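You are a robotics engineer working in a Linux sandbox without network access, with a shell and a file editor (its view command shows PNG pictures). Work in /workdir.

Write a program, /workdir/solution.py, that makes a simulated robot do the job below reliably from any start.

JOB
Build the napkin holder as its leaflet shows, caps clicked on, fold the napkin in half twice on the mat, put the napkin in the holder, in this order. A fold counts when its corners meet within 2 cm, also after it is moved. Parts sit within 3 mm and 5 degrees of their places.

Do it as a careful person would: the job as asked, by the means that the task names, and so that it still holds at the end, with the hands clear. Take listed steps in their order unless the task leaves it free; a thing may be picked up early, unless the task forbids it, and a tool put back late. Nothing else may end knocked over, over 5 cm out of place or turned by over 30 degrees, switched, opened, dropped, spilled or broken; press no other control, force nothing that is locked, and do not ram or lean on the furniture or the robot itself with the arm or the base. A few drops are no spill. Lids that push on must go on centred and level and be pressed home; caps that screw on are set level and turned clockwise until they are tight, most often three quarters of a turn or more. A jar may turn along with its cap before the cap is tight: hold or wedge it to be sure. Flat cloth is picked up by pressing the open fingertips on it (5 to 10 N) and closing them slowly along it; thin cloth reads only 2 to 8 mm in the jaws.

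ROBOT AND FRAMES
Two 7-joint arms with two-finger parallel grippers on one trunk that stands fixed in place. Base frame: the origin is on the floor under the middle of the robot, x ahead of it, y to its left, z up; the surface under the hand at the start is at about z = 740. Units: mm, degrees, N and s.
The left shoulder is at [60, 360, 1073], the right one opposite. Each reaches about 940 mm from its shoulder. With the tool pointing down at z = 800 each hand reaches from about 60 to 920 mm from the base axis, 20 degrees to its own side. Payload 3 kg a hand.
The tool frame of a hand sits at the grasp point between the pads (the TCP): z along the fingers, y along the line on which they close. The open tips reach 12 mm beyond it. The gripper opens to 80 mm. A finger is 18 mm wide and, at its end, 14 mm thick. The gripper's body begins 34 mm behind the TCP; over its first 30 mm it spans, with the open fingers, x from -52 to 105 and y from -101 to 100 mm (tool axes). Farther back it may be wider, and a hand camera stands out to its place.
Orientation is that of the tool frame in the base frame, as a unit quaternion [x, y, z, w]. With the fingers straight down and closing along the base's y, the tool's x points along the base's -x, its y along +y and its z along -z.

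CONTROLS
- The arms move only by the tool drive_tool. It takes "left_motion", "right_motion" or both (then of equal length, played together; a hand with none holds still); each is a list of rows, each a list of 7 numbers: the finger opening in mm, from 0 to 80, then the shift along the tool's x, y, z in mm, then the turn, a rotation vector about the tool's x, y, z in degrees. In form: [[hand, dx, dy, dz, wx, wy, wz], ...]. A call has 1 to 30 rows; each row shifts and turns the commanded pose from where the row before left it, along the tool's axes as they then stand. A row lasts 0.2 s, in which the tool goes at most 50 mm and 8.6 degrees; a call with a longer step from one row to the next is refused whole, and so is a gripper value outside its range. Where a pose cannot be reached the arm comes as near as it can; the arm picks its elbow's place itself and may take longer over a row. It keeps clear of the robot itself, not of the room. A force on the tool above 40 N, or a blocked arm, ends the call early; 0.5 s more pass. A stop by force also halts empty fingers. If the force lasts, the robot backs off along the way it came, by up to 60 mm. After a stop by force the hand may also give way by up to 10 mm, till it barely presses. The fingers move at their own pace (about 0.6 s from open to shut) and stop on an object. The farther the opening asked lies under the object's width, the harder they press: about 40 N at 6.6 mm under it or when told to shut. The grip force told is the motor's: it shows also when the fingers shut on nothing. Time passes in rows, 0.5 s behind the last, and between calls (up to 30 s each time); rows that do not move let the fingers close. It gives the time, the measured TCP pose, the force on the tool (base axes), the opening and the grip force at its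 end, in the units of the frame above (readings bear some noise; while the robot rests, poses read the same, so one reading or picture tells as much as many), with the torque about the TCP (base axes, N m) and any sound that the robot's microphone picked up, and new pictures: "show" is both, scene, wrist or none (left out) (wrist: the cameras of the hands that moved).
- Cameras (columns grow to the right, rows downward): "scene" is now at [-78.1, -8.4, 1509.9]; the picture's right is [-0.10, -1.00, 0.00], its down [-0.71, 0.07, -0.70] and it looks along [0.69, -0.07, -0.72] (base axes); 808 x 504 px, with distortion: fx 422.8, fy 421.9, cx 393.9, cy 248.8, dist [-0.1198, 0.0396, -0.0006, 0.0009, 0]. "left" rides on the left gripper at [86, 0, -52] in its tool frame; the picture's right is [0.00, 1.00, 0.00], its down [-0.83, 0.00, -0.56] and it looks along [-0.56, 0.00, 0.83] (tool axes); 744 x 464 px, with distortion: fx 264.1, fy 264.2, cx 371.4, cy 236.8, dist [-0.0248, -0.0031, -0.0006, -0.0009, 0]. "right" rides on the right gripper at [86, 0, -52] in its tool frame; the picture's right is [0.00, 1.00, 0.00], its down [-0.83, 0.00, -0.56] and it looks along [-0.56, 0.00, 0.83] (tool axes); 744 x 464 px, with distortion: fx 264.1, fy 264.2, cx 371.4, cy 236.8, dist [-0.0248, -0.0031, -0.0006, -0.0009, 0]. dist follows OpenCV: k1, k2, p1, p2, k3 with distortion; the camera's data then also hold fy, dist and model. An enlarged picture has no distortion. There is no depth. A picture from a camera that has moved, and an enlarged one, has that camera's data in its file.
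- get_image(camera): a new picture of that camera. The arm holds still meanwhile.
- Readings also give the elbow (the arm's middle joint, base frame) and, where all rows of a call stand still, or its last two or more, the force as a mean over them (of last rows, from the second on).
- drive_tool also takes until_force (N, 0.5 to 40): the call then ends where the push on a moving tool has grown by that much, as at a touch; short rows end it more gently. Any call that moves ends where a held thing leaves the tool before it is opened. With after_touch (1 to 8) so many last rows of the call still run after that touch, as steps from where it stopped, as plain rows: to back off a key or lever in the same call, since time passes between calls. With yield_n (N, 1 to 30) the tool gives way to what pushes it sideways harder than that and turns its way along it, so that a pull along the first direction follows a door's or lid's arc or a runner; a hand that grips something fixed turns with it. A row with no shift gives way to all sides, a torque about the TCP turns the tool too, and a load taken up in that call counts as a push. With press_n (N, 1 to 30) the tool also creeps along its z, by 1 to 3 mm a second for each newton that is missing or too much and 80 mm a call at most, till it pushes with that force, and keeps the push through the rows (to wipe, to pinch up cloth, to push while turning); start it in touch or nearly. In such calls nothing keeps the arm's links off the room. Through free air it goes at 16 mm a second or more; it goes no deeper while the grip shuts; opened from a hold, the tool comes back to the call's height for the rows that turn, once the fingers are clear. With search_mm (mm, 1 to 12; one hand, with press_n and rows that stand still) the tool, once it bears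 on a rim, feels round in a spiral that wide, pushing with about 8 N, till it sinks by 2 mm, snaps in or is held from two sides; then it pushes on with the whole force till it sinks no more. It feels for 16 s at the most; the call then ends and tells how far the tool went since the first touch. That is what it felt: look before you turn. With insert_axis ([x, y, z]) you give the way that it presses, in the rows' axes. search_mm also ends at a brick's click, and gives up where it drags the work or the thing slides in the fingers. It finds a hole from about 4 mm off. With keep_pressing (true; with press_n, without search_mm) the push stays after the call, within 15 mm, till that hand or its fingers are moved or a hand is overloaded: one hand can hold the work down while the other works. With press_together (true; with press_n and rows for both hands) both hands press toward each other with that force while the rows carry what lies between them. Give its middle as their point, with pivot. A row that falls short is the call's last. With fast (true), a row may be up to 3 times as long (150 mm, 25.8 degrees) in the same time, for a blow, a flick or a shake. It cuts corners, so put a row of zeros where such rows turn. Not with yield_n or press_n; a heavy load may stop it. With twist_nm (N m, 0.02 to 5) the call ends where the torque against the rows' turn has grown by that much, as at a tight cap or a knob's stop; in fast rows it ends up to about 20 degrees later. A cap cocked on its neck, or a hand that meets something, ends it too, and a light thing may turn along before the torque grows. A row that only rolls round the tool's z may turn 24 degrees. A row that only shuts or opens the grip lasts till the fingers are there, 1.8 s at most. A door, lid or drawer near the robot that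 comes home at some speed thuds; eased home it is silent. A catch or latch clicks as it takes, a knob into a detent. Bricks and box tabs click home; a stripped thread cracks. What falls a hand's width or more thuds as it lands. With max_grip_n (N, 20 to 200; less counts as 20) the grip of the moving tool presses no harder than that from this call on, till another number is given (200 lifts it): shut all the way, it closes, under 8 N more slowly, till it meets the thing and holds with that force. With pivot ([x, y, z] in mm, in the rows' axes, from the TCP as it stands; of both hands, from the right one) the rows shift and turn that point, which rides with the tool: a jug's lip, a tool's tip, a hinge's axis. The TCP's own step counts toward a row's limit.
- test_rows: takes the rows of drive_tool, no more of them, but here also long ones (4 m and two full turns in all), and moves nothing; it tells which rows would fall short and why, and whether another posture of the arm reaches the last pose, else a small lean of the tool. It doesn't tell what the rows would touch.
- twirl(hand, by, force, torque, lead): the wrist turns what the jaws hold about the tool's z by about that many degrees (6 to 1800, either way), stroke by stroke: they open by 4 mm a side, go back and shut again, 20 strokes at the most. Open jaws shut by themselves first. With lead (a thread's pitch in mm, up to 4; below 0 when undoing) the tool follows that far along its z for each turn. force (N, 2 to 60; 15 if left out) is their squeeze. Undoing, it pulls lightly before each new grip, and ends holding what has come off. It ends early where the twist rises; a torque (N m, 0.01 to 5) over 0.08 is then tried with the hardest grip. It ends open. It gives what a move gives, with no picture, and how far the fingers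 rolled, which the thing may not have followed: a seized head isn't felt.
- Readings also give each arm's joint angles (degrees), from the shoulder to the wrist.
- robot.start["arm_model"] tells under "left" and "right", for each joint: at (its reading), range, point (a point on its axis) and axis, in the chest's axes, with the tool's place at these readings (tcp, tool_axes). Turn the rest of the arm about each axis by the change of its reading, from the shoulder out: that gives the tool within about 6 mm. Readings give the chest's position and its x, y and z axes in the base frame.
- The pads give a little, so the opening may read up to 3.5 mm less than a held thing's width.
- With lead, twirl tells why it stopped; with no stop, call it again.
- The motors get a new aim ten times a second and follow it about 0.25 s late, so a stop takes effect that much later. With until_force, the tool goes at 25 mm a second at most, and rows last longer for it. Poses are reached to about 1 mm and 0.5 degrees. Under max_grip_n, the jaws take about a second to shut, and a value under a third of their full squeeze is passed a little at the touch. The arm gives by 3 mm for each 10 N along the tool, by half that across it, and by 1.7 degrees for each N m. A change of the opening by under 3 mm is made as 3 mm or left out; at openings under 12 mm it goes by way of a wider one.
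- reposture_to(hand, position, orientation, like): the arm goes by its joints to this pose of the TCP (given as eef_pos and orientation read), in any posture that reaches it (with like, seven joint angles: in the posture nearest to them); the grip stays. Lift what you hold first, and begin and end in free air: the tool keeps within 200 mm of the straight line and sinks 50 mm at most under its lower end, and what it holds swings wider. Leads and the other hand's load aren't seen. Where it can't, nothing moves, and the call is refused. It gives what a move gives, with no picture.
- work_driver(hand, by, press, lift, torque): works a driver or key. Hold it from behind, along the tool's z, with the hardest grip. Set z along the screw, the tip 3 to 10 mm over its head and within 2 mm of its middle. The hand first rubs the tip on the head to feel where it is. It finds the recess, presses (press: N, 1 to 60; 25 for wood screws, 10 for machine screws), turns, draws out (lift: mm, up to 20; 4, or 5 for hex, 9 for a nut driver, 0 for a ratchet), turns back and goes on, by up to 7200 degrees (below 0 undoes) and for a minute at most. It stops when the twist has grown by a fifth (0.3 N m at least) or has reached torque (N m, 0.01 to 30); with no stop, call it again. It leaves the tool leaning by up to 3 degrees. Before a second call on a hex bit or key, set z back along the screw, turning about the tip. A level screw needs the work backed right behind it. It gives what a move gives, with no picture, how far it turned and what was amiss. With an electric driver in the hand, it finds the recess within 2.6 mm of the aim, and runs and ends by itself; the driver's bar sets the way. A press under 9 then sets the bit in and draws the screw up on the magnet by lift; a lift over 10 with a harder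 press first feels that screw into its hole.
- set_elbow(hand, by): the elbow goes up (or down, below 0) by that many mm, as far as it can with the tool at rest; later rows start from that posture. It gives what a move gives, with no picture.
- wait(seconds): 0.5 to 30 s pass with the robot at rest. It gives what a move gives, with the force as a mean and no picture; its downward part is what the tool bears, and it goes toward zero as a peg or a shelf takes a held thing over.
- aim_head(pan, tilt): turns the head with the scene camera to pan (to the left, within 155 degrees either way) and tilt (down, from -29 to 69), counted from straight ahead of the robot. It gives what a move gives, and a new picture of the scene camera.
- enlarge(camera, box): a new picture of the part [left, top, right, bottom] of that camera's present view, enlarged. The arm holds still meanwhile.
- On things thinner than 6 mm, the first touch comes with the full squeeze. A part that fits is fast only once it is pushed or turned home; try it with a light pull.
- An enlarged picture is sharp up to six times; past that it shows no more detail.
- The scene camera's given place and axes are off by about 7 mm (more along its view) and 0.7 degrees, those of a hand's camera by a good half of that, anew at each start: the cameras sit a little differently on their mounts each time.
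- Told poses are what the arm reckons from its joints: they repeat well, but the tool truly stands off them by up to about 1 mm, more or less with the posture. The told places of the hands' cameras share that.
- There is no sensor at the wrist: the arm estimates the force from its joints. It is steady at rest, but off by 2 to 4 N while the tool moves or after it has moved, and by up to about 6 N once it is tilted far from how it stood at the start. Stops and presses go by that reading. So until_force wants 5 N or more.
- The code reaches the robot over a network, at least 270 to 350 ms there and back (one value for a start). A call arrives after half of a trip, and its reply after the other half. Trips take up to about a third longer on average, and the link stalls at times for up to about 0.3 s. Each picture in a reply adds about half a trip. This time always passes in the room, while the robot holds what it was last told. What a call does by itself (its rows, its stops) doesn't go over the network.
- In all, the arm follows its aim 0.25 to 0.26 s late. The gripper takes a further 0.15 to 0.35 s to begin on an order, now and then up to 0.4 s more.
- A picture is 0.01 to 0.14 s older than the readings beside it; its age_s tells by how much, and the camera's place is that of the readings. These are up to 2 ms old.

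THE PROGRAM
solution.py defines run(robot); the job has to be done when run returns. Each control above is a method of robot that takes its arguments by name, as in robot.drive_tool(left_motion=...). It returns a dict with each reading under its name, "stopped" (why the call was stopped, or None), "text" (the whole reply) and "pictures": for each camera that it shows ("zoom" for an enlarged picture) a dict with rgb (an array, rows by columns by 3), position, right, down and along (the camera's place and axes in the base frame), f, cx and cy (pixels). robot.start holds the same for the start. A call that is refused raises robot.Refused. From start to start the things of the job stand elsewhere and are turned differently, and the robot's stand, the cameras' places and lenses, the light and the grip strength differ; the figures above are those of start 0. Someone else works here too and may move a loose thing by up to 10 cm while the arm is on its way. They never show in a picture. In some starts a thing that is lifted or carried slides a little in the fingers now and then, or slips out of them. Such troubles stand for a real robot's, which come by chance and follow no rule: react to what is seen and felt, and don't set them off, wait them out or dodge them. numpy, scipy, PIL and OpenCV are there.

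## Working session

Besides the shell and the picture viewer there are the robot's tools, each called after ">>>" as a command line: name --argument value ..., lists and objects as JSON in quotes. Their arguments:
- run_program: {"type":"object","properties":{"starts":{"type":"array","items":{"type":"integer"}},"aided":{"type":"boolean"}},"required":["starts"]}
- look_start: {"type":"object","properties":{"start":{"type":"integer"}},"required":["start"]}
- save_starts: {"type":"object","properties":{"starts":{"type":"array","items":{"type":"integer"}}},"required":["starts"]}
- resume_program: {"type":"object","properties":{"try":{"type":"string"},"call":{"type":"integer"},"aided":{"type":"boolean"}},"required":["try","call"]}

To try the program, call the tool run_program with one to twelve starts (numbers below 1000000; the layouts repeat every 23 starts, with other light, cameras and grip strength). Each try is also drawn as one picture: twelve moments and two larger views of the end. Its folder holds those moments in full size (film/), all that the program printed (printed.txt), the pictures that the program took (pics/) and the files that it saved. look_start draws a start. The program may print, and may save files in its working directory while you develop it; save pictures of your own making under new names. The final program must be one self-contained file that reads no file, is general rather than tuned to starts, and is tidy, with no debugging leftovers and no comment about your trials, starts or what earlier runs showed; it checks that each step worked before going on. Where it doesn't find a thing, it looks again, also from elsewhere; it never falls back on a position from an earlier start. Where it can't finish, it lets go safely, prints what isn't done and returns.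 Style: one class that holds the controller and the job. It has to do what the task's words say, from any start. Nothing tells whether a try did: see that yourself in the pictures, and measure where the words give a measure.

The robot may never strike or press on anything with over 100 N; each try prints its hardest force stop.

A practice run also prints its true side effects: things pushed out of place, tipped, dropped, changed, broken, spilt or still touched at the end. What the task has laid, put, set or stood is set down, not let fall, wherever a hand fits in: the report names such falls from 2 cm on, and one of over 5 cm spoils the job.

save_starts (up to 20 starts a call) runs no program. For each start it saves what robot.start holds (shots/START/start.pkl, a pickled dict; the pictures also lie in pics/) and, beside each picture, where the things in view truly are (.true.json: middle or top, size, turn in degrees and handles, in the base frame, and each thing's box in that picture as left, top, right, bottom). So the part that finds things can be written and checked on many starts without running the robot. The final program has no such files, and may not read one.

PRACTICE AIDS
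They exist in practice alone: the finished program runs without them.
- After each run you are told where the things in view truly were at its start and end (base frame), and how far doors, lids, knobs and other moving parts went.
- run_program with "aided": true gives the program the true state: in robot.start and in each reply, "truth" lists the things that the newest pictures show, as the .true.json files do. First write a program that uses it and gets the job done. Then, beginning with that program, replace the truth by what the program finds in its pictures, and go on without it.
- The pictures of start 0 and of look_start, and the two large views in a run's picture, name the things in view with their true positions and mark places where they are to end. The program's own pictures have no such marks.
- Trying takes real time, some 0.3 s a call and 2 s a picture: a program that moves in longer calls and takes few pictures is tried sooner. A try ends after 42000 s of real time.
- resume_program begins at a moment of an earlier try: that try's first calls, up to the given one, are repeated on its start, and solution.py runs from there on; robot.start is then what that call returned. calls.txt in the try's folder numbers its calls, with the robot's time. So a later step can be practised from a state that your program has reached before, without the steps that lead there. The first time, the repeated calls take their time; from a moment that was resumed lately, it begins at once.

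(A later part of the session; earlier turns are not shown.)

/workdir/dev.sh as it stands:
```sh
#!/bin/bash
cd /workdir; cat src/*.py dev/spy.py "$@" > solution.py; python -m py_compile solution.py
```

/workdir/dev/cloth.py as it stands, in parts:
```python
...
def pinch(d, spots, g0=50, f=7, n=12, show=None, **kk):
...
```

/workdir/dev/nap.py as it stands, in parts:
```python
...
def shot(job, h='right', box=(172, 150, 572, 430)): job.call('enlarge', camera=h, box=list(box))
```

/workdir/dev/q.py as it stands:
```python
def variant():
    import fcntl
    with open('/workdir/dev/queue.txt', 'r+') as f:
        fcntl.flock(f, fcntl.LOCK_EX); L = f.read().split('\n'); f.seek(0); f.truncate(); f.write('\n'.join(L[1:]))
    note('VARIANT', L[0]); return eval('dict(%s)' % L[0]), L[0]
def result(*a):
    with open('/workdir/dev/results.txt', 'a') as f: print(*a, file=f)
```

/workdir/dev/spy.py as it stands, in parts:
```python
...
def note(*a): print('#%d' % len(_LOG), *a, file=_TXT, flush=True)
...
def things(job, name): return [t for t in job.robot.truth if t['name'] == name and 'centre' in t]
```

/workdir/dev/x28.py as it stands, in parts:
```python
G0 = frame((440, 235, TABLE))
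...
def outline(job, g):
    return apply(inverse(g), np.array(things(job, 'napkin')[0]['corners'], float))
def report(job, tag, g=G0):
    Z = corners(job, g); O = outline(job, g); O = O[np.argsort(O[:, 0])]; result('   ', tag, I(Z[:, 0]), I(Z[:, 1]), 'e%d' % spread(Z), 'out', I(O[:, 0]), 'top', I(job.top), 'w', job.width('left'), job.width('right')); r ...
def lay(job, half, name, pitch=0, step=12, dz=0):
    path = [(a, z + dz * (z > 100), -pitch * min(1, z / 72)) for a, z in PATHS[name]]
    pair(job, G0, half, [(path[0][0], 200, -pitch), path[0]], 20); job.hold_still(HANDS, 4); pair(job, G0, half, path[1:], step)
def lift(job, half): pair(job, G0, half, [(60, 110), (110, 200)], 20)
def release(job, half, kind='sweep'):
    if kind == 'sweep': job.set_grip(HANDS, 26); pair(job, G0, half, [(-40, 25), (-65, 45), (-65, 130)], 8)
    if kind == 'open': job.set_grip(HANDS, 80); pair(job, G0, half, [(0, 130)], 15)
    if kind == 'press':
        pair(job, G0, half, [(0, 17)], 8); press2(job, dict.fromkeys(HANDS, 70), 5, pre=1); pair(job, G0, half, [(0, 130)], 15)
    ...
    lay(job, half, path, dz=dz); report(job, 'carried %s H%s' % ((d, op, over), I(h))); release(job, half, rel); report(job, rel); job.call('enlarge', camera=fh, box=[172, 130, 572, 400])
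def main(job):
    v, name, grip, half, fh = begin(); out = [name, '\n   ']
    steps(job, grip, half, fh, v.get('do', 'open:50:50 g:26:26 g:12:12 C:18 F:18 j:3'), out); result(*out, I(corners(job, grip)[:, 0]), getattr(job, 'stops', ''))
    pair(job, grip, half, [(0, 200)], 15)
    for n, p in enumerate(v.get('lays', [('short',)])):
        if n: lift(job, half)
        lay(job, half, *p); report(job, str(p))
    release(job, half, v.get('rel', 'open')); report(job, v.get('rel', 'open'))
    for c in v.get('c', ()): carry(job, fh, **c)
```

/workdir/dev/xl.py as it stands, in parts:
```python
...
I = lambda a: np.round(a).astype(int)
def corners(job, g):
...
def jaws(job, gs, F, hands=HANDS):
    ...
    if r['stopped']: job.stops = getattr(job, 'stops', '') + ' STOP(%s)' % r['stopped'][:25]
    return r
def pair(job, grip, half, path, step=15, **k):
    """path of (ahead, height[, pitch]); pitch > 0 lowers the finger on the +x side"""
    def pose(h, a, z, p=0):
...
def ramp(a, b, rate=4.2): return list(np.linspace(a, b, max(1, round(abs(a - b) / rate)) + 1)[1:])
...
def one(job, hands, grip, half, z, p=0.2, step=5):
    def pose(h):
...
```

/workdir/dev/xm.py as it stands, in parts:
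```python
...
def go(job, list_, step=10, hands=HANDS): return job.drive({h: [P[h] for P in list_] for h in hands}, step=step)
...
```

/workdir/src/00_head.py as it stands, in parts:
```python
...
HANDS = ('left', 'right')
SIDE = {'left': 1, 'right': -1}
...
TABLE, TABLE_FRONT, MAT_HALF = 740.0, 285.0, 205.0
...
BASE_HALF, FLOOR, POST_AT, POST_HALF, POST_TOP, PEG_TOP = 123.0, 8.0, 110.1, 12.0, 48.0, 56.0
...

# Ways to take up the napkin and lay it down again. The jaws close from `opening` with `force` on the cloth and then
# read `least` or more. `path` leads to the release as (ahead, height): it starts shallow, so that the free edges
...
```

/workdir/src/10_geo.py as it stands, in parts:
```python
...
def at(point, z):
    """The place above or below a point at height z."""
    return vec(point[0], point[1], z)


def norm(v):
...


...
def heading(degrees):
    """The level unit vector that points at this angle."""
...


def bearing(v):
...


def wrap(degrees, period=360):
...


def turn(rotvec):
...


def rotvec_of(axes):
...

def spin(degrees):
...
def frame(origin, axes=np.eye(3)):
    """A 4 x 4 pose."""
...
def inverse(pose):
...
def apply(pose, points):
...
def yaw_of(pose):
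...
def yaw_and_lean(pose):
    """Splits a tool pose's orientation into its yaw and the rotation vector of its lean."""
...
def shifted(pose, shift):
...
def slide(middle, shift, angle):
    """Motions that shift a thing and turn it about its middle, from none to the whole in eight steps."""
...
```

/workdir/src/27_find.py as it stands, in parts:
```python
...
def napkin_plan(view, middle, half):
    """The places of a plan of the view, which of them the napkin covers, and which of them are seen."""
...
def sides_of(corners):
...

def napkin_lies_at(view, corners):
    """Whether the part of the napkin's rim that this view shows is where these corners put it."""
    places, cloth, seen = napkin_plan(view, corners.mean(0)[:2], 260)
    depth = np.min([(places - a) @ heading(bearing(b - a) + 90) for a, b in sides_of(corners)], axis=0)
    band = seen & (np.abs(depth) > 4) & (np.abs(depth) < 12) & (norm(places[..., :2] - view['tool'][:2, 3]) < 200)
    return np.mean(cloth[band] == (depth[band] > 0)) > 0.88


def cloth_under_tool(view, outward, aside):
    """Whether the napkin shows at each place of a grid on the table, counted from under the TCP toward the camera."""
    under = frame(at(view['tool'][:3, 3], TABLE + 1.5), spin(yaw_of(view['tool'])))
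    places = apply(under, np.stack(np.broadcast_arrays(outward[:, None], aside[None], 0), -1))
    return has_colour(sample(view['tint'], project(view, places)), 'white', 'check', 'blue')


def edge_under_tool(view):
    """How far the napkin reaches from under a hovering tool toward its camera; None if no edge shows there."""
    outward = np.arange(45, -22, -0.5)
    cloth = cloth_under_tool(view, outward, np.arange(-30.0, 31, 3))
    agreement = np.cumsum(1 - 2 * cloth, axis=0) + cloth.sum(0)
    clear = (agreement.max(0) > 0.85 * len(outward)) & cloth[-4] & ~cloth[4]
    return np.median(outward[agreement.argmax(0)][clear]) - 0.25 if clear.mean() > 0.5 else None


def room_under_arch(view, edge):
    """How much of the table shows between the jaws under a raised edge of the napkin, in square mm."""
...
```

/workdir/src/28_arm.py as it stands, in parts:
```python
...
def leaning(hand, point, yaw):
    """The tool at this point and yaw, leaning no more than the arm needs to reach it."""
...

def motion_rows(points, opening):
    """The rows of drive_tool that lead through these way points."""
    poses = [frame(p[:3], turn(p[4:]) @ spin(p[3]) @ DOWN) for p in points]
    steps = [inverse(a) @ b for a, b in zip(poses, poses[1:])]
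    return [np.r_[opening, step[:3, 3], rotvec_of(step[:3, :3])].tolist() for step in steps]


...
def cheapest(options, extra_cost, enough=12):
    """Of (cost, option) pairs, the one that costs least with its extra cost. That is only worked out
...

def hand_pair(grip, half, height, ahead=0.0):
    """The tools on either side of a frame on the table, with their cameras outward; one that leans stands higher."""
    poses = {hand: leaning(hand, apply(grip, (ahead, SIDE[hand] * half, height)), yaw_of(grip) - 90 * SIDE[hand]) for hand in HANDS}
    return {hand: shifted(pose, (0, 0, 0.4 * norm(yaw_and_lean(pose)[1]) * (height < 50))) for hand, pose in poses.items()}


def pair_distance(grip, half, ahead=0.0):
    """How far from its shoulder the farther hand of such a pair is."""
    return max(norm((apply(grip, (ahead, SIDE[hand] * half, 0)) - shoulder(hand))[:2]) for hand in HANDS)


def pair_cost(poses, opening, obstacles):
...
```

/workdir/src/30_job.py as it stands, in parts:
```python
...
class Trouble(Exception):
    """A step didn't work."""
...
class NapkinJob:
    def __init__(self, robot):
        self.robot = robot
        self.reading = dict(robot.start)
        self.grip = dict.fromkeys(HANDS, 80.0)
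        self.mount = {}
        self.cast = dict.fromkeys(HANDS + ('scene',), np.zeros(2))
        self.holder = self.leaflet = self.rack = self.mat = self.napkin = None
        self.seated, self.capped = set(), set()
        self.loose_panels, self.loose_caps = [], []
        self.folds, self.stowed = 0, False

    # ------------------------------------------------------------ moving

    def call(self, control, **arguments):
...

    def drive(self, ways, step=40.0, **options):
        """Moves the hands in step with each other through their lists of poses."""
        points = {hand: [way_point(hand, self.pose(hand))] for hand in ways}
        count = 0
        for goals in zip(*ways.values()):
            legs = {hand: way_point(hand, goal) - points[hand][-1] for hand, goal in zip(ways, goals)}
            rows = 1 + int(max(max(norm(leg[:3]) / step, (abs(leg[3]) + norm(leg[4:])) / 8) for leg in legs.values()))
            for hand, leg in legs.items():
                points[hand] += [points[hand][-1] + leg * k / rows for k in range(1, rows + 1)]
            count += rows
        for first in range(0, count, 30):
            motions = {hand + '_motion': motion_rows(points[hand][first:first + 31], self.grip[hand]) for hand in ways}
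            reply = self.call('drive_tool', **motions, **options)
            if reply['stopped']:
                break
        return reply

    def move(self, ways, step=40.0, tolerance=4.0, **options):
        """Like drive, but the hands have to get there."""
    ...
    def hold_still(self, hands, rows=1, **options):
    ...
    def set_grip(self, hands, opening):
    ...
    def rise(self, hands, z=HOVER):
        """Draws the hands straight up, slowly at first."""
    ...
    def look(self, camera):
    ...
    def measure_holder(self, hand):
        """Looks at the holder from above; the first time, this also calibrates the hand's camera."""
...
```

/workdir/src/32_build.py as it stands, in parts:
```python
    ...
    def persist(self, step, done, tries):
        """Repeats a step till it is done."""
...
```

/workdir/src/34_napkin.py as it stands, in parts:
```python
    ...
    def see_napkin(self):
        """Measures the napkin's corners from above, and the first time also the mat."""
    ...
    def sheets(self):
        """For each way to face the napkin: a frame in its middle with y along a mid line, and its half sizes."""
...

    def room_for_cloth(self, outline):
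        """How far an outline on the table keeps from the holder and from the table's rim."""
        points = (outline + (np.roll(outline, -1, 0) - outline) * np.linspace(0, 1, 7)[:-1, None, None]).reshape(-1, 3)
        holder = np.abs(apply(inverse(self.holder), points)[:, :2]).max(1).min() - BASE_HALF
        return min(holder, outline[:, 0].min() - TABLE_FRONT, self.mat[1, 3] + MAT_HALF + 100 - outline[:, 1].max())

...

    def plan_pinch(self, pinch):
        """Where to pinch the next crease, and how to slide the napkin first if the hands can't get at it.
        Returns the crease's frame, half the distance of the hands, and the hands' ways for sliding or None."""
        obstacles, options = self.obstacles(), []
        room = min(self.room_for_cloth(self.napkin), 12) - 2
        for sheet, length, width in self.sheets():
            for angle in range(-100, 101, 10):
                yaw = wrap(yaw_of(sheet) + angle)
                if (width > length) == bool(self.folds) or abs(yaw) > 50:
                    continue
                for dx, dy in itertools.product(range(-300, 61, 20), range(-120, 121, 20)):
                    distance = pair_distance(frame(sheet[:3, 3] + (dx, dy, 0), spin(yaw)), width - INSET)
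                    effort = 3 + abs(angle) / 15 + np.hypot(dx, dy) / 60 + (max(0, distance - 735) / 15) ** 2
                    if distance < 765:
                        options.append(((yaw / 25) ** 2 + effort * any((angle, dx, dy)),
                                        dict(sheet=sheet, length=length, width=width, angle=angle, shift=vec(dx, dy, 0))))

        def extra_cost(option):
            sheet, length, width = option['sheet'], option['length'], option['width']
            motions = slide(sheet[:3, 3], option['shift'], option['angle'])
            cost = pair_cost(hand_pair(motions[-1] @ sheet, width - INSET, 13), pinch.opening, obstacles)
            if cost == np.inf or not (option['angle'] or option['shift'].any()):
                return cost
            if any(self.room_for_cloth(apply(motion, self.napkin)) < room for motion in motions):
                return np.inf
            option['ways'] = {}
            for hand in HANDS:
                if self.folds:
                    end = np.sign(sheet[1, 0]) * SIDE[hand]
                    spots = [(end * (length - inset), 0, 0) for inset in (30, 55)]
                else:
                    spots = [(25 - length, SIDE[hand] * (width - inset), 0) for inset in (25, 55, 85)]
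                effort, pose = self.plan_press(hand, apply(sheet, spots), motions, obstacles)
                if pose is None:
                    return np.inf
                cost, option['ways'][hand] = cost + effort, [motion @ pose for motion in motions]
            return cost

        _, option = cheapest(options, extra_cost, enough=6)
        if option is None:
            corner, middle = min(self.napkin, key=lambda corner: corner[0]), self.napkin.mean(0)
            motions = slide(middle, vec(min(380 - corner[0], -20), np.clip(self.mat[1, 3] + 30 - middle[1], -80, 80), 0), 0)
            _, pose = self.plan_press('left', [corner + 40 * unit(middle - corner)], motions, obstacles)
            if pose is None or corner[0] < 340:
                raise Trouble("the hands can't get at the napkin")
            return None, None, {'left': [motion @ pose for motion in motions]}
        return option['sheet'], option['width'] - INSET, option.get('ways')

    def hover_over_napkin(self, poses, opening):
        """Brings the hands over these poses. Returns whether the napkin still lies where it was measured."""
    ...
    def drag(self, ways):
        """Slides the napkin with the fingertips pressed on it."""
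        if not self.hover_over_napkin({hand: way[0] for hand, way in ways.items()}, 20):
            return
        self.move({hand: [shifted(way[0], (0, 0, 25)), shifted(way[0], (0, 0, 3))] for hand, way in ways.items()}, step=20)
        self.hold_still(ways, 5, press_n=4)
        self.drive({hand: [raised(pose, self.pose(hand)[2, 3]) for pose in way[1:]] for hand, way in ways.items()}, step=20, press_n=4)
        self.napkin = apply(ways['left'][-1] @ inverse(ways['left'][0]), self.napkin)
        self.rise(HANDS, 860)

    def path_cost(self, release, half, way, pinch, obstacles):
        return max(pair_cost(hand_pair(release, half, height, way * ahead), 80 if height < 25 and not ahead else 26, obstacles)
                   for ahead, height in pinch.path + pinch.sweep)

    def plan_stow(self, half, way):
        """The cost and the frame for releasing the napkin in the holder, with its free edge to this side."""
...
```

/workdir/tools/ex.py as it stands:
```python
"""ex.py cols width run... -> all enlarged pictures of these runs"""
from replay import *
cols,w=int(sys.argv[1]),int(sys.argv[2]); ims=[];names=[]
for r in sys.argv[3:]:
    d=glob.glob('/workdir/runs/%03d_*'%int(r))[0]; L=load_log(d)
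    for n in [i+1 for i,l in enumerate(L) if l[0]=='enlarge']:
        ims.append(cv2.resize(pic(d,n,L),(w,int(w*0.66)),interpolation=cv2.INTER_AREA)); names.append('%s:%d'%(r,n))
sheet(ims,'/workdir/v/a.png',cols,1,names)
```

View /workdir/v/a.png

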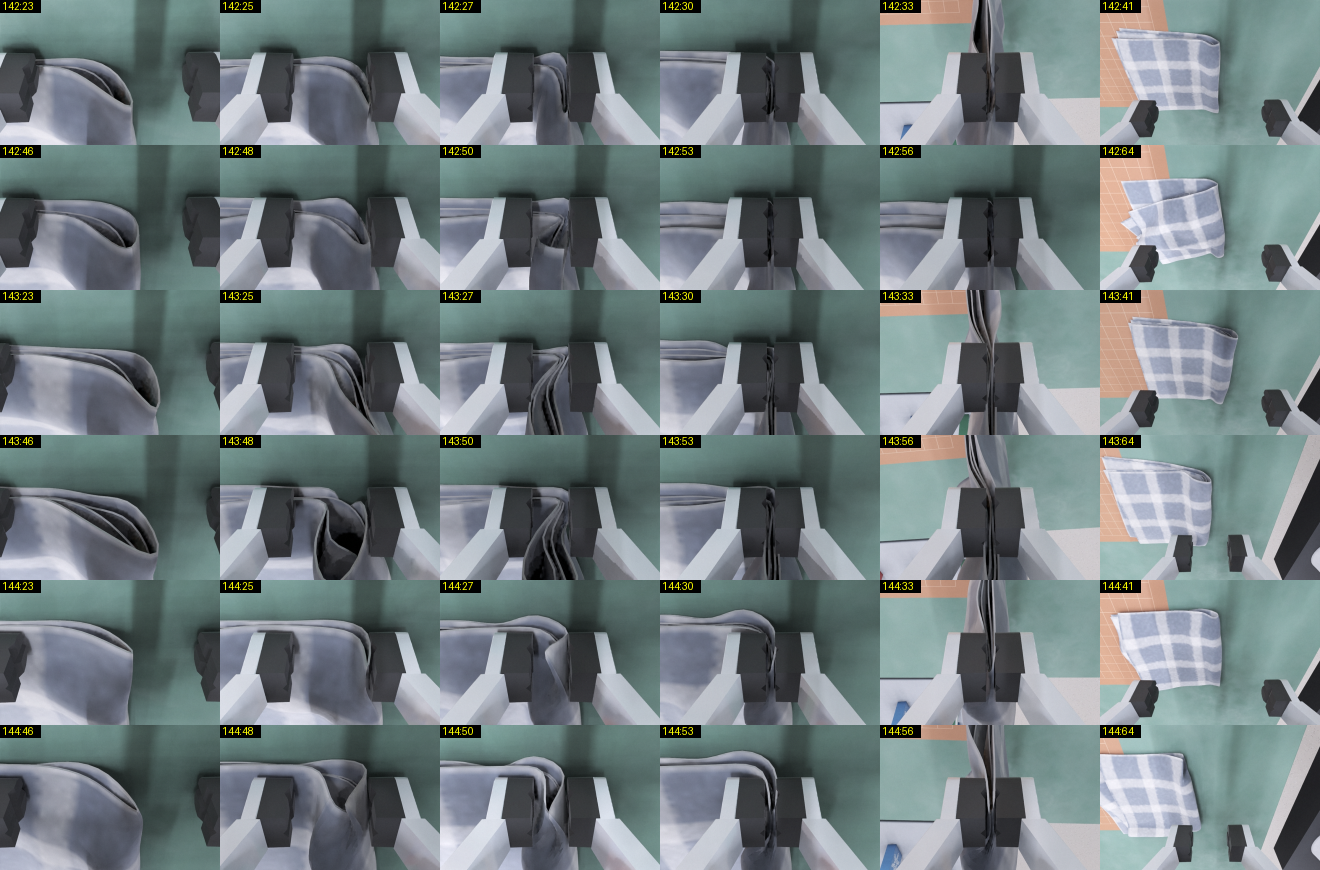

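```bash
cd /workdir && python - <<'E'
s=open('dev/x28.py').read()
b=s.index('def main(')
s=s[:b]+'''def faces(job, fh, c=11, op=50, z=18, fi=12, ci=17, pics=1, rel='open', path='short', fin=3, p=0):
    Z = corners(job, G0); O = outline(job, G0); a, b = sorted(sorted(O, key=lambda c: c[0])[:2], key=lambda c: c[1]); s = SIDE[fh]
    B = b if s > 0 else a; yaw = bearing(Z.mean(0) - B); g = G0 @ frame(at(B, 0), spin(yaw)); half = (166 - ci - fi) / 2
    g = g @ frame((c, -s * (fi + half), 0)); job.grip = dict.fromkeys(HANDS, float(op)); shot = lambda: pics and job.call('enlarge', camera=fh, box=[282, 275, 462, 395])
    pair(job, g, half, [(0, 60, p), (0, z + 4, p)], 25); one(job, HANDS, g, half, z, p); shot(); jaws(job, ramp(op, 16) + [16], 0); shot(); jaws(job, [12, 8] + [fin] * 3, 0)
    pair(job, g, half, [(20, 110), (40, 200)], 18); Z = corners(job, G0); h = job.pose(fh)[2, 3] - TABLE - Z[:, 2]
    lay(job, half, path); report(job, 'faces %s H%s' % ((c, z, fi, p), I(h))); release(job, half, rel); report(job, rel); job.call('enlarge', camera=fh, box=[172, 130, 572, 400])
'''+s[b:]+"    for c in v.get('f', ()): faces(job, fh, **c)\n"
s=s.replace("def release(job, half, kind='sweep'):","def release(job, half, kind='sweep'):\n    if kind == 'low': pair(job, G0, half, [(0, 17)], 8); kind = 'open'")
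open('dev/x28.py','w').write(s)
E
./dev.sh dev/nap.py dev/q.py dev/xl.py dev/xm.py dev/x28.py; : > dev/results.txt
cat > dev/queue.txt <<'E'
s=69,ins=(-2,17),f=[dict(),dict()]
s=69,ins=(-2,17),f=[dict(z=16.5,c=14),dict(z=16.5,c=14)]
s=83,ins=(-2,17),f=[dict(z=17,fi=2),dict(z=17,fi=2)]
E
```

```text
(no output)
```

>>> resume_program --try "031_start69" --call 63 --aided true

```text
start 69: the program ran to its end; ended at 263 s after 52 calls; force stops 0; side effects: none; picture: runs/145_start69/film.png
truly, at the start (base frame, mm): holder middle [559.0, -224.0, 768.0], turned -90.0 degrees; snowflake panel middle [542.0, -397.0, 764.0], turned -5.0 degrees; lettered panel middle [539.0, -433.0, 764.0], turned -5.0 degrees; snowflake panel middle [536.0, -469.0, 764.0], turned -5.0 degrees; lettered panel middle [533.0, -505.0, 764.0], turned -5.0 degrees; snow cap middle [799.0, -343.0, 750.0], turned -120.0 degrees; snow cap middle [808.0, -161.0, 750.0], turned -72.0 degrees; snow cap middle [744.0, -294.0, 750.0], turned -70.0 degrees; snow cap middle [723.0, -126.0, 750.0], turned 54.0 degrees; napkin middle [725.0, 180.0, 741.0], its own corners [[540.0, 328.0, 741.0], [576.0, -4.0, 741.0], [910.0, 40.0, 741.0], [874.0, 356.0, 741.0]], 98% lying open; mat top [710.0, 110.0, 740.0], turned 90.0 degrees; holder top [559.0, -224.0, 748.0], turned 90.0 degrees; panel rest middle [537.0, -451.0, 748.0], turned -95.0 degrees; long snowflake arm middle [585.0, -622.0, 746.0], turned -3.0 degrees
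truly, at the end (base frame, mm): holder middle [559.0, -224.0, 768.0], turned -90.0 degrees; snow cap middle [808.0, -161.0, 750.0], turned -72.0 degrees; snow cap middle [723.0, -126.0, 750.0], turned 54.0 degrees; napkin middle [503.0, 226.0, 743.0], its own corners [[572.0, 136.0, 742.0], [571.0, 138.0, 741.0], [567.0, 138.0, 741.0], [569.0, 139.0, 744.0]], 25% lying open; mat top [710.0, 110.0, 740.0], turned 90.0 degrees; holder top [559.0, -224.0, 748.0], turned 90.0 degrees; star ornament pack middle [550.0, 610.0, 778.0], turned -90.0 degrees; snowflake ornament pack middle [650.0, 610.0, 778.0], turned -84.0 degrees; penguin ornament pack middle [750.0, 610.0, 778.0], turned -87.0 degrees
calls 52 time 262
```

>>> resume_program --try "031_start69" --call 63 --aided true

```text
start 69: the program ran to its end; ended at 251 s after 52 calls; force stops 0; side effects: none; picture: runs/146_start69/film.png
truly, at the start (base frame, mm): holder middle [559.0, -224.0, 768.0], turned -90.0 degrees; snowflake panel middle [542.0, -397.0, 764.0], turned -5.0 degrees; lettered panel middle [539.0, -433.0, 764.0], turned -5.0 degrees; snowflake panel middle [536.0, -469.0, 764.0], turned -5.0 degrees; lettered panel middle [533.0, -505.0, 764.0], turned -5.0 degrees; snow cap middle [799.0, -343.0, 750.0], turned -120.0 degrees; snow cap middle [808.0, -161.0, 750.0], turned -72.0 degrees; snow cap middle [744.0, -294.0, 750.0], turned -70.0 degrees; snow cap middle [723.0, -126.0, 750.0], turned 54.0 degrees; napkin middle [725.0, 180.0, 741.0], its own corners [[540.0, 328.0, 741.0], [576.0, -4.0, 741.0], [910.0, 40.0, 741.0], [874.0, 356.0, 741.0]], 98% lying open; mat top [710.0, 110.0, 740.0], turned 90.0 degrees; holder top [559.0, -224.0, 748.0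], turned 90.0 degrees; panel rest middle [537.0, -451.0, 748.0], turned -95.0 degrees; long snowflake arm middle [585.0, -622.0, 746.0], turned -3.0 degrees
truly, at the end (base frame, mm): holder middle [559.0, -224.0, 768.0], turned -90.0 degrees; snow cap middle [808.0, -161.0, 750.0], turned -72.0 degrees; snow cap middle [723.0, -126.0, 750.0], turned 54.0 degrees; napkin middle [498.0, 226.0, 743.0], its own corners [[576.0, 147.0, 743.0], [572.0, 135.0, 742.0], [570.0, 137.0, 741.0], [553.0, 140.0, 743.0]], 26% lying open; mat top [710.0, 110.0, 740.0], turned 90.0 degrees; holder top [559.0, -224.0, 748.0], turned 90.0 degrees; star ornament pack middle [550.0, 610.0, 778.0], turned -90.0 degrees; snowflake ornament pack middle [650.0, 610.0, 778.0], turned -84.0 degrees; penguin ornament pack middle [750.0, 610.0, 778.0], turned -87.0 degrees
calls 52 time 250
```

>>> resume_program --try "031_start83" --call 62 --aided true

```text
start 83: the program ran to its end; ended at 264 s after 52 calls; force stops 0; side effects: none; picture: runs/147_start83/film.png
truly, at the start (base frame, mm): holder middle [559.0, -82.0, 768.0], turned -89.0 degrees; snowflake panel middle [642.0, -272.0, 764.0], turned -12.0 degrees; lettered panel middle [635.0, -307.0, 764.0], turned -12.0 degrees; snowflake panel middle [627.0, -343.0, 764.0], turned -12.0 degrees; lettered panel middle [620.0, -378.0, 764.0], turned -12.0 degrees; snow cap middle [728.0, -23.0, 750.0], turned -96.0 degrees; snow cap middle [792.0, -44.0, 750.0], turned 73.0 degrees; snow cap middle [817.0, -157.0, 750.0], turned -86.0 degrees; snow cap middle [785.0, -285.0, 750.0], turned -114.0 degrees; napkin middle [763.0, 321.0, 741.0], its own corners [[564.0, 449.0, 741.0], [633.0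, 123.0, 741.0], [961.0, 199.0, 741.0], [894.0, 511.0, 741.0]], 98% lying open; mat top [710.0, 260.0, 740.0], turned 90.0 degrees; holder top [559.0, -82.0, 748.0], turned 91.0 degrees; panel rest middle [631.0, -325.0, 748.0], turned -102.0 degrees; long snowflake arm middle [585.0, -472.0, 746.0], turned -3.0 degrees; long snowflake arm middle [585.0, -538.0, 746.0], turned 1.0 degrees; long snowflake arm middle [735.0, -472.0, 746.0], turned 3.0 degrees
truly, at the end (base frame, mm): holder middle [559.0, -82.0, 768.0], turned -89.0 degrees; snowflake panel middle [642.0, -272.0, 764.0], turned -12.0 degrees; lettered panel middle [635.0, -307.0, 764.0], turned -12.0 degrees; snowflake panel middle [627.0, -343.0, 764.0], turned -12.0 degrees; lettered panel middle [620.0, -378.0, 764.0], turned -12.0 degrees; snow cap middle [728.0, -23.0, 750.0], turned -96.0 degrees; snow cap middle [792.0, -44.0, 750.0], turned 73.0 degrees; snow cap middle [817.0, -157.0, 750.0], turned -86.0 degrees; snow cap middle [785.0, -285.0, 750.0], turned -114.0 degrees; napkin middle [512.0, 241.0, 742.0], its own corners [[593.0, 160.0, 742.0], [591.0, 159.0, 742.0], [584.0, 160.0, 741.0], [589.0, 162.0, 743.0]], 26% lying open; mat top [710.0, 260.0, 740.0], turned 90.0 degrees; holder top [559.0, -82.0, 748.0], turned 91.0 degrees
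calls 52 time 263
```

```bash
cd /workdir && cat dev/results.txt; : > dev/results.txt; cd tools; python ex.py 6 220 145 146 147
```

```text
s=69,ins=(-2,17),f=[dict(),dict()] 
    [ 148 -150 -147  142] 
    ('short',) [151 140 133 145] [-82 -87 -90 -80] e19 out [ -1   0 151 152] top 25 w 3.4 2.2
    open [152 141 134 147] [-85 -90 -93 -83] e19 out [-16   0 152 152] top 25 w 79.5 80.1
    faces (11, 18, 12, 0) H[148 146 146 136] [113 114 109 102] [-131 -129 -127 -127] e13 out [  0  38 113 180] top 34 w 2.8 3.6
    open [114 114 110 114] [-136 -134 -132 -133] e5 out [-17  60 114 193] top 32 w 79.8 80.1
    faces (11, 18, 12, 0) H[40 41 41 38] [132 131 127 129] [-99 -97 -97 -96] e5 out [ -1   0 132 154] top 29 w 4.5 3.9
    open [132 131 127 129] [-99 -97 -97 -96] e5 out [-15 -13 132 154] top 26 w 79.5 79.8
s=69,ins=(-2,17),f=[dict(z=16.5,c=14),dict(z=16.5,c=14)] 
    [ 148 -151 -149  142]  STOP(stopped in row 4 (left ha)
    ('short',) [152 146 139 147] [-81 -82 -85 -81] e13 out [ -1  -1 152 154] top 24 w 4.5 3.9
    open [153 146 139 147] [-81 -82 -85 -81] e14 out [-13 -11 153 154] top 20 w 79.8 79.8
    faces (14, 16.5, 12, 0) H[164 164 164 140] [150 145 139 129] [-85 -84 -85 -92] e22 out [ -2   0 146 150] top 24 w 3.1 3.9
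    open [150 145 139 130] [-85 -84 -85 -92] e21 out [-15 -14 146 150] top 23 w 80.1 80.1
    faces (14, 16.5, 12, 0) H[148 146 153 122] [134 131 129 110] [-87 -99 -97 -94] e25 out [ -1   1 131 150] top 39 w 3.6 3.6
    open [136 132 130 113] [ -88 -100  -98  -95] e24 out [-24 -18 132 150] top 29 w 79.8 79.8
s=83,ins=(-2,17),f=[dict(z=17,fi=2),dict(z=17,fi=2)] 
    [ 149 -151 -149  143] 
    ('short',) [150 148 140 147] [-78 -76 -80 -77] e10 out [ -1  -1 150 152] top 25 w 4.5 4.2
    open [150 148 141 147] [-78 -76 -80 -77] e9 out [-14 -14 150 153] top 15 w 79.7 80.0
    faces (11, 17, 2, 0) H[167 167 167 159] [153 150 146 147] [-76 -76 -75 -75] e7 out [ -1  -1 153 154] top 21 w 4.8 4.2
    open [153 151 146 147] [-76 -76 -75 -75] e7 out [-13 -13 153 155] top 14 w 80.0 80.0
    faces (11, 17, 2, 0) H[167 167 168 159] [153 151 144 148] [-75 -76 -75 -73] e9 out [ -1   0 153 154] top 21 w 4.8 3.8
    open [153 151 144 149] [-75 -76 -75 -73] e9 out [-14 -12 153 154] top 14 w 79.7 80.0
```

View /workdir/v/a.png

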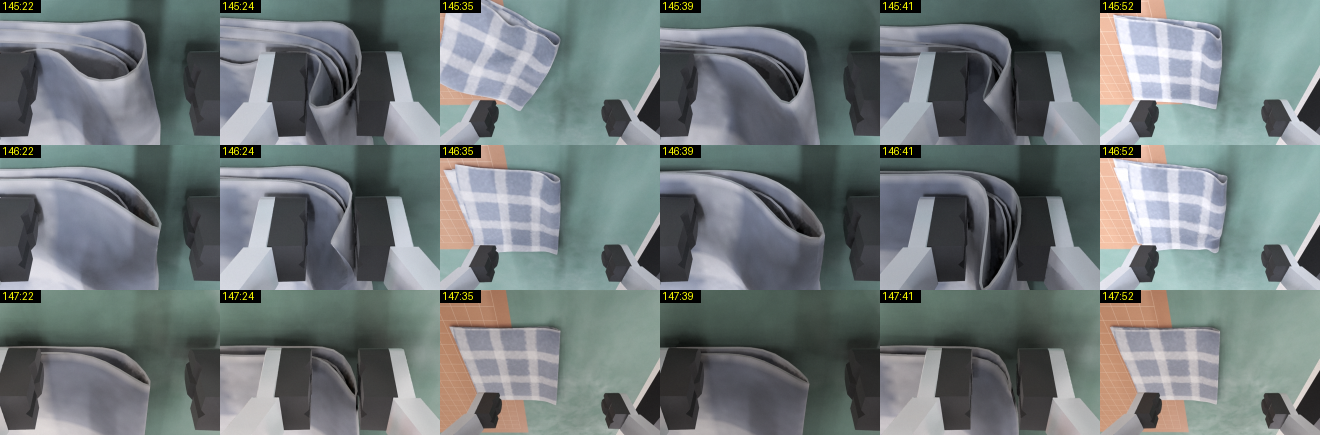

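```bash
cd /workdir && cp -r src src_old1 && python - <<'E'
import re
# ---- constants
s=open('src/00_head.py').read()
a=s.index('# Ways to take up the napkin')
s=s[:a]+'''# The napkin is pinched this far inside its sides. Its open side is pinched at the very edge, for only there do the
# fingertips take the lower layers along; that inset depends on the number of folds.
INSET, OPEN_INSETS = 17.0, (17.0, -3.0, 2.0)

# The hands lay the hanging napkin down along a path of (ahead, height). It starts shallow, so that the free edges
# trail instead of tucking under; in the holder they trail over the far wall. The cloth then covers SPAN ahead.
MAT_PATH = ((225, 182), (160, 148), (95, 92), (34, 32), (0, 20))
HOLDER_PATH = ((210, 190), (160, 166), (115, 128), (75, 84), (32, 44), (0, 30))
SPAN = (-15, 152)
'''
open('src/00_head.py','w').write(s)
# ---- finding
s=open('src/27_find.py').read()
a=s.index('def napkin_lies_at'); b=s.index('def cloth_under_tool')
s=s[:a]+'''def napkin_lies_at(view, corners):
    """Whether each side of the napkin that this view shows is where these corners put it."""
    places, cloth, seen = napkin_plan(view, corners.mean(0)[:2], 260)
    depths = np.array([(places - a) @ heading(bearing(b - a) + 90) for a, b in sides_of(corners)])
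    depth = depths.min(0)
    band = seen & (np.abs(depth) > 7) & (np.abs(depth) < 19) & (norm(places[..., :2] - view['tool'][:2, 3]) < 200)
    sides = [band & (depths.argmin(0) == side) for side in range(4)]
    return all(np.mean(cloth[side] == (depth[side] > 0)) > 0.72 for side in sides if side.sum() > 500)


'''+s[b:]
s=s.replace('''def edge_under_tool(view):
    """How far the napkin reaches from under a hovering tool toward its camera; None if no edge shows there."""
    outward = np.arange(45, -22, -0.5)
    cloth = cloth_under_tool(view, outward, np.arange(-30.0, 31, 3))''','''def edge_under_tool(view, middle):
    """How far the napkin with this middle reaches from under a hovering tool toward its camera, or None."""
    outward, aside = np.arange(45, -22, -0.5), (middle - view['tool'][:3, 3]) @ heading(yaw_of(view['tool']) + 90)
    cloth = cloth_under_tool(view, outward, np.arange(-24, 25, 3) + np.clip(aside / 2, -36, 36))''')
open('src/27_find.py','w').write(s)
# ---- arm
s=open('src/28_arm.py').read()
s=s.replace('''def motion_rows(points, opening):
    """The rows of drive_tool that lead through these way points."""''','''def motion_rows(points, openings):
    """The rows of drive_tool that lead through these way points."""''').replace("rotvec_of(step[:3, :3])].tolist() for step in steps]","rotvec_of(step[:3, :3])].tolist() for opening, step in zip(openings, steps)]")
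a=s.index('def hand_pair'); b=s.index('def pair_distance')
s=s[:a]+'''def hand_pair(grip, half, height, ahead=0.0, pitch=0.0):
    """The tools on either side of a frame on the table, with their cameras outward. A pitch lowers the fingers
    that are ahead; a tool that has to lean stands higher."""
    poses = {}
    for hand in HANDS:
        pose = leaning(hand, apply(grip, (ahead, SIDE[hand] * half, height)), yaw_of(grip) - 90 * SIDE[hand])
        lift = 0.4 * norm(yaw_and_lean(pose)[1]) * (height < 50)
        poses[hand] = frame(pose[:3, 3] + (0, 0, lift), turn(pitch * grip[:3, 1]) @ pose[:3, :3])
    return poses


'''+s[b:]
open('src/28_arm.py','w').write(s)
# ---- job
s=open('src/30_job.py').read()
s=s.replace("        self.folds, self.stowed = 0, False\n","        self.folds, self.stowed = 0, False\n        self.crease = self.open_side = np.zeros(3)\n")
s=s.replace('''    def drive(self, ways, step=40.0, **options):
        """Moves the hands in step with each other through their lists of poses."""''','''    def drive(self, ways, step=40.0, opening=None, **options):
        """Moves the hands in step with each other through their lists of poses, and the jaws to `opening` meanwhile."""''')
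s=s.replace('''        for first in range(0, count, 30):
            motions = {hand + '_motion': motion_rows(points[hand][first:first + 31], self.grip[hand]) for hand in ways}
''','''        openings = {hand: np.linspace(self.grip[hand], self.grip[hand] if opening is None else opening, count + 1)[1:] for hand in ways}
        self.grip.update({hand: float(openings[hand][-1]) for hand in ways})
        for first in range(0, count, 30):
            motions = {hand + '_motion': motion_rows(points[hand][first:first + 31], openings[hand][first:]) for hand in ways}
''')
open('src/30_job.py','w').write(s)
# ---- napkin
s=open('src/34_napkin.py').read()
a=s.index('    def room_for_cloth')
s=s[:a]+'''    def insets(self, sheet):
        """How far inside the sheet's sides each hand takes it."""
        return {hand: OPEN_INSETS[self.folds] if SIDE[hand] * sheet[:3, 1] @ self.open_side > 0.7 else INSET for hand in HANDS}

    def grip_on(self, sheet, width):
        """The frame between the hands on the sheet's y axis, and half their distance."""
        left, right = (width - inset for inset in self.insets(sheet).values())
        return sheet @ frame((0, (left - right) / 2, 0)), (left + right) / 2

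'''+s[a:]
s=s.replace("def plan_pinch(self, pinch):","def plan_pinch(self):").replace("if (width > length) == bool(self.folds) or abs(yaw) > 50:","if width > 1.5 * length or abs(yaw) > 45:")
s=s.replace('''            cost = pair_cost(hand_pair(motions[-1] @ sheet, width - INSET, 13), pinch.opening, obstacles)
''','''            grip, half = self.grip_on(sheet, width)
            cost = pair_cost(hand_pair(motions[-1] @ grip, half, 13), 50, obstacles)
''').replace("        return option['sheet'], option['width'] - INSET, option.get('ways')","        return *self.grip_on(option['sheet'], option['width']), option.get('ways')")
s=s.replace('''        self.napkin = apply(ways['left'][-1] @ inverse(ways['left'][0]), self.napkin)
''','''        motion = ways['left'][-1] @ inverse(ways['left'][0])
        self.napkin = apply(motion, self.napkin)
        self.crease, self.open_side = motion[:3, :3] @ self.crease, motion[:3, :3] @ self.open_side
''')
a=s.index('    def path_cost')
s=s[:a]+'''    def plan_stow(self, half, aside):
        """Where to release the napkin in the holder, and to which side of the hands it is to lie.
        The napkin's middle is `aside` to the left of theirs."""
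        obstacles, options = self.obstacles(), []
        obstacles = obstacles[obstacles[:, 2] > TABLE + FLOOR + 10]
        square = frame(self.holder[:3, 3], spin(wrap(yaw_of(self.holder), 90)))
        for way, lift in itertools.product((1, -1), range(0, 25, 4)):
            release = square @ frame((-way * 56, -aside, FLOOR + lift))
            options.append(((lift / 4) ** 2 + (max(0, pair_distance(release, half) - 740) / 15) ** 2, (release, way)))
        _, option = cheapest(options, lambda option: path_cost(*option, half, HOLDER_PATH, obstacles))
        if option is None:
            raise Trouble("the hands can't reach into the holder")
        return option

    def plan_lay(self, half, last):
        """Where on the mat to release the folded napkin, and to which side of the hands it is to lie."""
        obstacles, options = self.obstacles(), []
        for way, yaw in itertools.product((1, -1), range(-50, 51, 10)):
            later = (yaw / 30) ** 2 if last else ((abs(yaw) - 25) / 20) ** 2
            for x, y in itertools.product(range(-130, 131, 10), repeat=2):
                release = frame(apply(self.mat, (x, y, 0)), spin(yaw)) @ frame((-way * sum(SPAN) / 2, 0, 0))
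                overhang = np.abs(apply(inverse(self.mat), cloth_outline(release, way, half))[:, :2]).max() - MAT_HALF
                distance = pair_distance(release, half, -way * 15)
                if overhang < 25 and (distance < 762 or not last):
                    cost = (max(0, overhang + 8) / 6) ** 2 + (max(0, distance - 740) / 15) ** 2 + distance / 200
                    cost += (max(0, pair_distance(release, half, way * MAT_PATH[0][0]) - 760) / 40) ** 2
                    options.append((later + cost, (release, way)))

        def extra_cost(option):
            room = self.room_for_cloth(cloth_outline(*option, half, MAT_PATH[0][0]))
            if room < 12:
                return np.inf
            retaking = pair_cost(hand_pair(option[0], half, 20, 0, -option[1] * 18), 50, obstacles) if last else 0
            return max(path_cost(*option, half, MAT_PATH, obstacles), retaking) + (max(0, 35 - room) / 10) ** 2

        _, option = cheapest(options, extra_cost, enough=30)
        if option is None:
            raise Trouble('there is no room on the mat')
        return option

    def move_pair(self, stations, half, **options):
        """Takes both hands through stations of (frame on the table, ahead, height)."""
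        pairs = [hand_pair(grip, half, height, ahead) for grip, ahead, height in stations]
        self.move({hand: [pair[hand] for pair in pairs] for hand in HANDS}, **options)

    def fit_to_edges(self, grip, half):
        """Corrects the hands' places by a close look at the napkin's edge under each."""
        self.move_pair([(grip, 0, 46)], half, step=20)
        places = []
        for hand, inset in self.insets(grip).items():
            view = self.look(hand)
            edge = edge_under_tool(view, self.napkin.mean(0))
            if edge is None or abs(edge - inset) > 15:
                raise Trouble("the napkin's edge isn't where it was")
            places.append(apply(inverse(grip), view['tool'][:3, 3])[1] + SIDE[hand] * (edge - inset))
        return grip @ frame((0, sum(places) / 2, 0)), (places[0] - places[1]) / 2

    def gather(self, opening):
        """Moves the jaws slowly to this opening while the fingertips press on the cloth."""
        for _ in range(3):
            ramps = {hand: np.linspace(self.grip[hand], opening, 1 + max(1, round(abs(self.grip[hand] - opening) / 4.2))) for hand in HANDS}
            count = max(map(len, ramps.values()))
            rows = {hand + '_motion': [[float(w)] + [0] * 6 for w in np.pad(ramp, (2, count + 1 - len(ramp)), 'edge')] for hand, ramp in ramps.items()}
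            stopped = self.call('drive_tool', **rows, press_n=7, keep_pressing=True)['stopped']
            self.grip = {hand: float(np.clip(self.width(hand), opening, 80) if stopped else opening) for hand in HANDS}
            if not stopped:
                return
        raise Trouble("the jaws don't gather the cloth")

    def pinch_up(self, grip, half):
        """Raises a ridge along the napkin's mid line with both hands, and takes it."""
        self.move_pair([(grip, 0, 20)], half, step=20, tolerance=2.5)
        self.move_pair([(grip, 0, 16)], half, step=5, tolerance=2.5)
        self.hold_still(HANDS, 4, press_n=7, keep_pressing=True)
        self.gather(26)
        hand, inset = min(self.insets(grip).items(), key=lambda pair: pair[1])
        if self.folds and room_under_arch(self.look(hand), inset) < 8:
            self.gather(50)
            raise Trouble("the napkin's lower layer doesn't rise")
        self.gather(2 * self.folds)

    def take_crease(self):
        """Takes the last crease, which curls up from the mat, between the tilted jaws of both hands."""
        sheet, length, width = max((s for s in self.sheets() if s[0][0, 0] > 0), key=lambda s: abs(s[0][:3, 0] @ self.crease))
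        way = -np.sign(sheet[:3, 0] @ self.crease)
        grip, half = self.grip_on(sheet @ frame((-way * (length - 12), 0, 0)), width)
        if not self.hover_over_napkin(hand_pair(grip, half, 0), 50):
            raise Trouble("the napkin isn't where it was")
        grip, half = self.fit_to_edges(grip, half)
        wide, shut = (hand_pair(grip, half, height, 0, -way * 18) for height in (25, 18))
        self.move({hand: [shifted(wide[hand], (0, 0, 20)), wide[hand]] for hand in HANDS}, step=12, tolerance=2)
        self.drive({hand: [shut[hand]] for hand in HANDS}, step=0.65, opening=2 * self.folds - 2)
        self.hold_still(HANDS, 3)
        return grip, half

    def lay_cloth(self, grip, half, release, way, path):
        """Lifts the held napkin till it hangs free, carries it over, lays it down along the path and lets go."""
        stations = [(release, way * ahead, height) for ahead, height in path]
        height = 205 if path is MAT_PATH else 255
        self.move_pair([(grip, 0, 110), (grip, 0, height)], half, step=15, tolerance=6)
        start = release @ frame((stations[0][1], 0, 0))
        motions = slide(grip[:3, 3], at(start[:3, 3] - grip[:3, 3], 0), wrap(yaw_of(start) - yaw_of(grip)))
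        self.move_pair([(motion @ grip, 0, height) for motion in motions[1:]] + stations[:1], half, step=18)
        self.hold_still(HANDS, 3)
        self.move_pair(stations[1:], half, step=12)
        self.set_grip(HANDS, 46)
        self.rise(HANDS, 870)
        self.open_side = release[:3, :3] @ grip[:3, :3].T @ self.open_side
        self.napkin, self.crease = cloth_outline(release, way, half), -way * release[:3, 0]

    def fold(self):
        for _ in range(6):
            self.see_napkin()
            grip, half, ways = self.plan_pinch()
            if ways:
                self.drag(ways)
            elif self.hover_over_napkin(hand_pair(grip, half, 0), 50):
                break
        else:
            raise Trouble("the napkin can't be brought within reach")
        release, way = self.plan_lay(half, last=self.folds == 1)
        grip, half = self.fit_to_edges(grip, half)
        self.pinch_up(grip, half)
        self.lay_cloth(grip, half, release, way, MAT_PATH)
        if not self.folds:
            self.open_side = -self.crease
        self.folds += 1

    def stow(self):
        """Takes the folded napkin by its last crease and lays it into the holder."""
        self.measure_holder('right')
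        self.see_napkin()
        grip, half = self.take_crease()
        release, way = self.plan_stow(half, apply(inverse(grip), self.napkin.mean(0))[1])
        self.lay_cloth(grip, half, release, way, HOLDER_PATH)
        self.stowed = True

    def fold_and_stow(self):
        self.persist(self.fold, lambda: self.folds == 2, 6)
        self.persist(self.stow, lambda: self.stowed, 3)
'''
open('src/34_napkin.py','w').write(s)
s=open('src/28_arm.py').read()
s+='''

def path_cost(release, way, half, path, obstacles):
    """The cost of the worst station as a pair of hands lays the napkin down and opens."""
    return max(pair_cost(hand_pair(release, half, height, way * ahead), 4 if ahead else 46, obstacles) for ahead, height in path)


def cloth_outline(release, way, half, far=SPAN[1]):
    """About where the napkin lies once it is released."""
    corners = ((SPAN[0], -1), (far, -1), (far, 1), (SPAN[0], 1))
    return apply(release, [(way * ahead, way * side * (half + INSET), 0) for ahead, side in corners])
'''
open('src/28_arm.py','w').write(s)
E
cat > dev/m3.py <<'E'
def watch2(job):
    import os
    job.dev = []; keep = {}
    def spread_now():
        job.call('get_image', camera='left'); t = things(job, 'napkin')
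        if not t: return 'unseen'
        C = np.array(t[0]['own_corners'], float); D = sorted(norm(a - b) for a, b in itertools.combinations(C, 2))
        return 'e%d/%d top%d' % ((D[0], D[1], t[0]['top_z'] - TABLE) if job.folds + job.ending < 2 else (D[-2], D[-1], t[0]['top_z'] - TABLE))
    def wrap_(name, after):
        f = getattr(job, name)
        def g(*a, **k):
            n = len(_LOG); r = f(*a, **k); job.dev.append(after(n, a, r)); return r
        setattr(job, name, g)
    job.ending = 1; W = lambda: 'w%.1f/%.1f' % (job.width('left'), job.width('right'))
    wrap_('drag', lambda n, a, r: 'drag'); wrap_('pinch_up', lambda n, a, r: 'pinch@%d %s' % (n, W())); wrap_('take_crease', lambda n, a, r: 'take@%d %s' % (n, W()))
    wrap_('lay_cloth', lambda n, a, r: 'LAID[%d,y%d] %s' % (a[3], yaw_of(a[2]), spread_now()))
    wrap_('see_napkin', lambda n, a, r: 'see(%.2f %s)' % (r, 'x'.join('%d' % norm(b - c) for c, b in sides_of(job.napkin))) if job.dev and job.dev[-1][:4] == 'LAID' else '')
    arch = room_under_arch
    def arch2(*a): r = arch(*a); job.dev.append('arch%d' % r); return r
    globals()['room_under_arch'] = arch2
    def ti(self, *a): Exception.__init__(self, *a); note('   TROUBLE', *a); job.dev.append('!%s#%d' % (a[0][:40], len(_LOG)))
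    Trouble.__init__ = ti
    obstacles = job.obstacles
    def obs(but=None):
        k = job.seated, job.capped; job.seated = job.capped = {0, 1, 2, 3}
        r = obstacles(but); job.seated, job.capped = k; return r
    job.obstacles = obs
def main(job):
    watch2(job)
    try:
        for hand in HANDS: job.measure_holder(hand)
        job.fold_and_stow(); job.see_napkin()
    finally: open('summary.txt', 'w').write(' '.join(x for x in job.dev if x))
E
cat > tools/summ.sh <<'E'
#!/bin/bash
for f in /workdir/runs/$1_*/summary.txt; do echo "$(basename $(dirname $f) | sed 's/.*start//'): $(cat $f)"; done
E
chmod +x tools/summ.sh; ./dev.sh dev/m3.py
```

```text
(no output)
```

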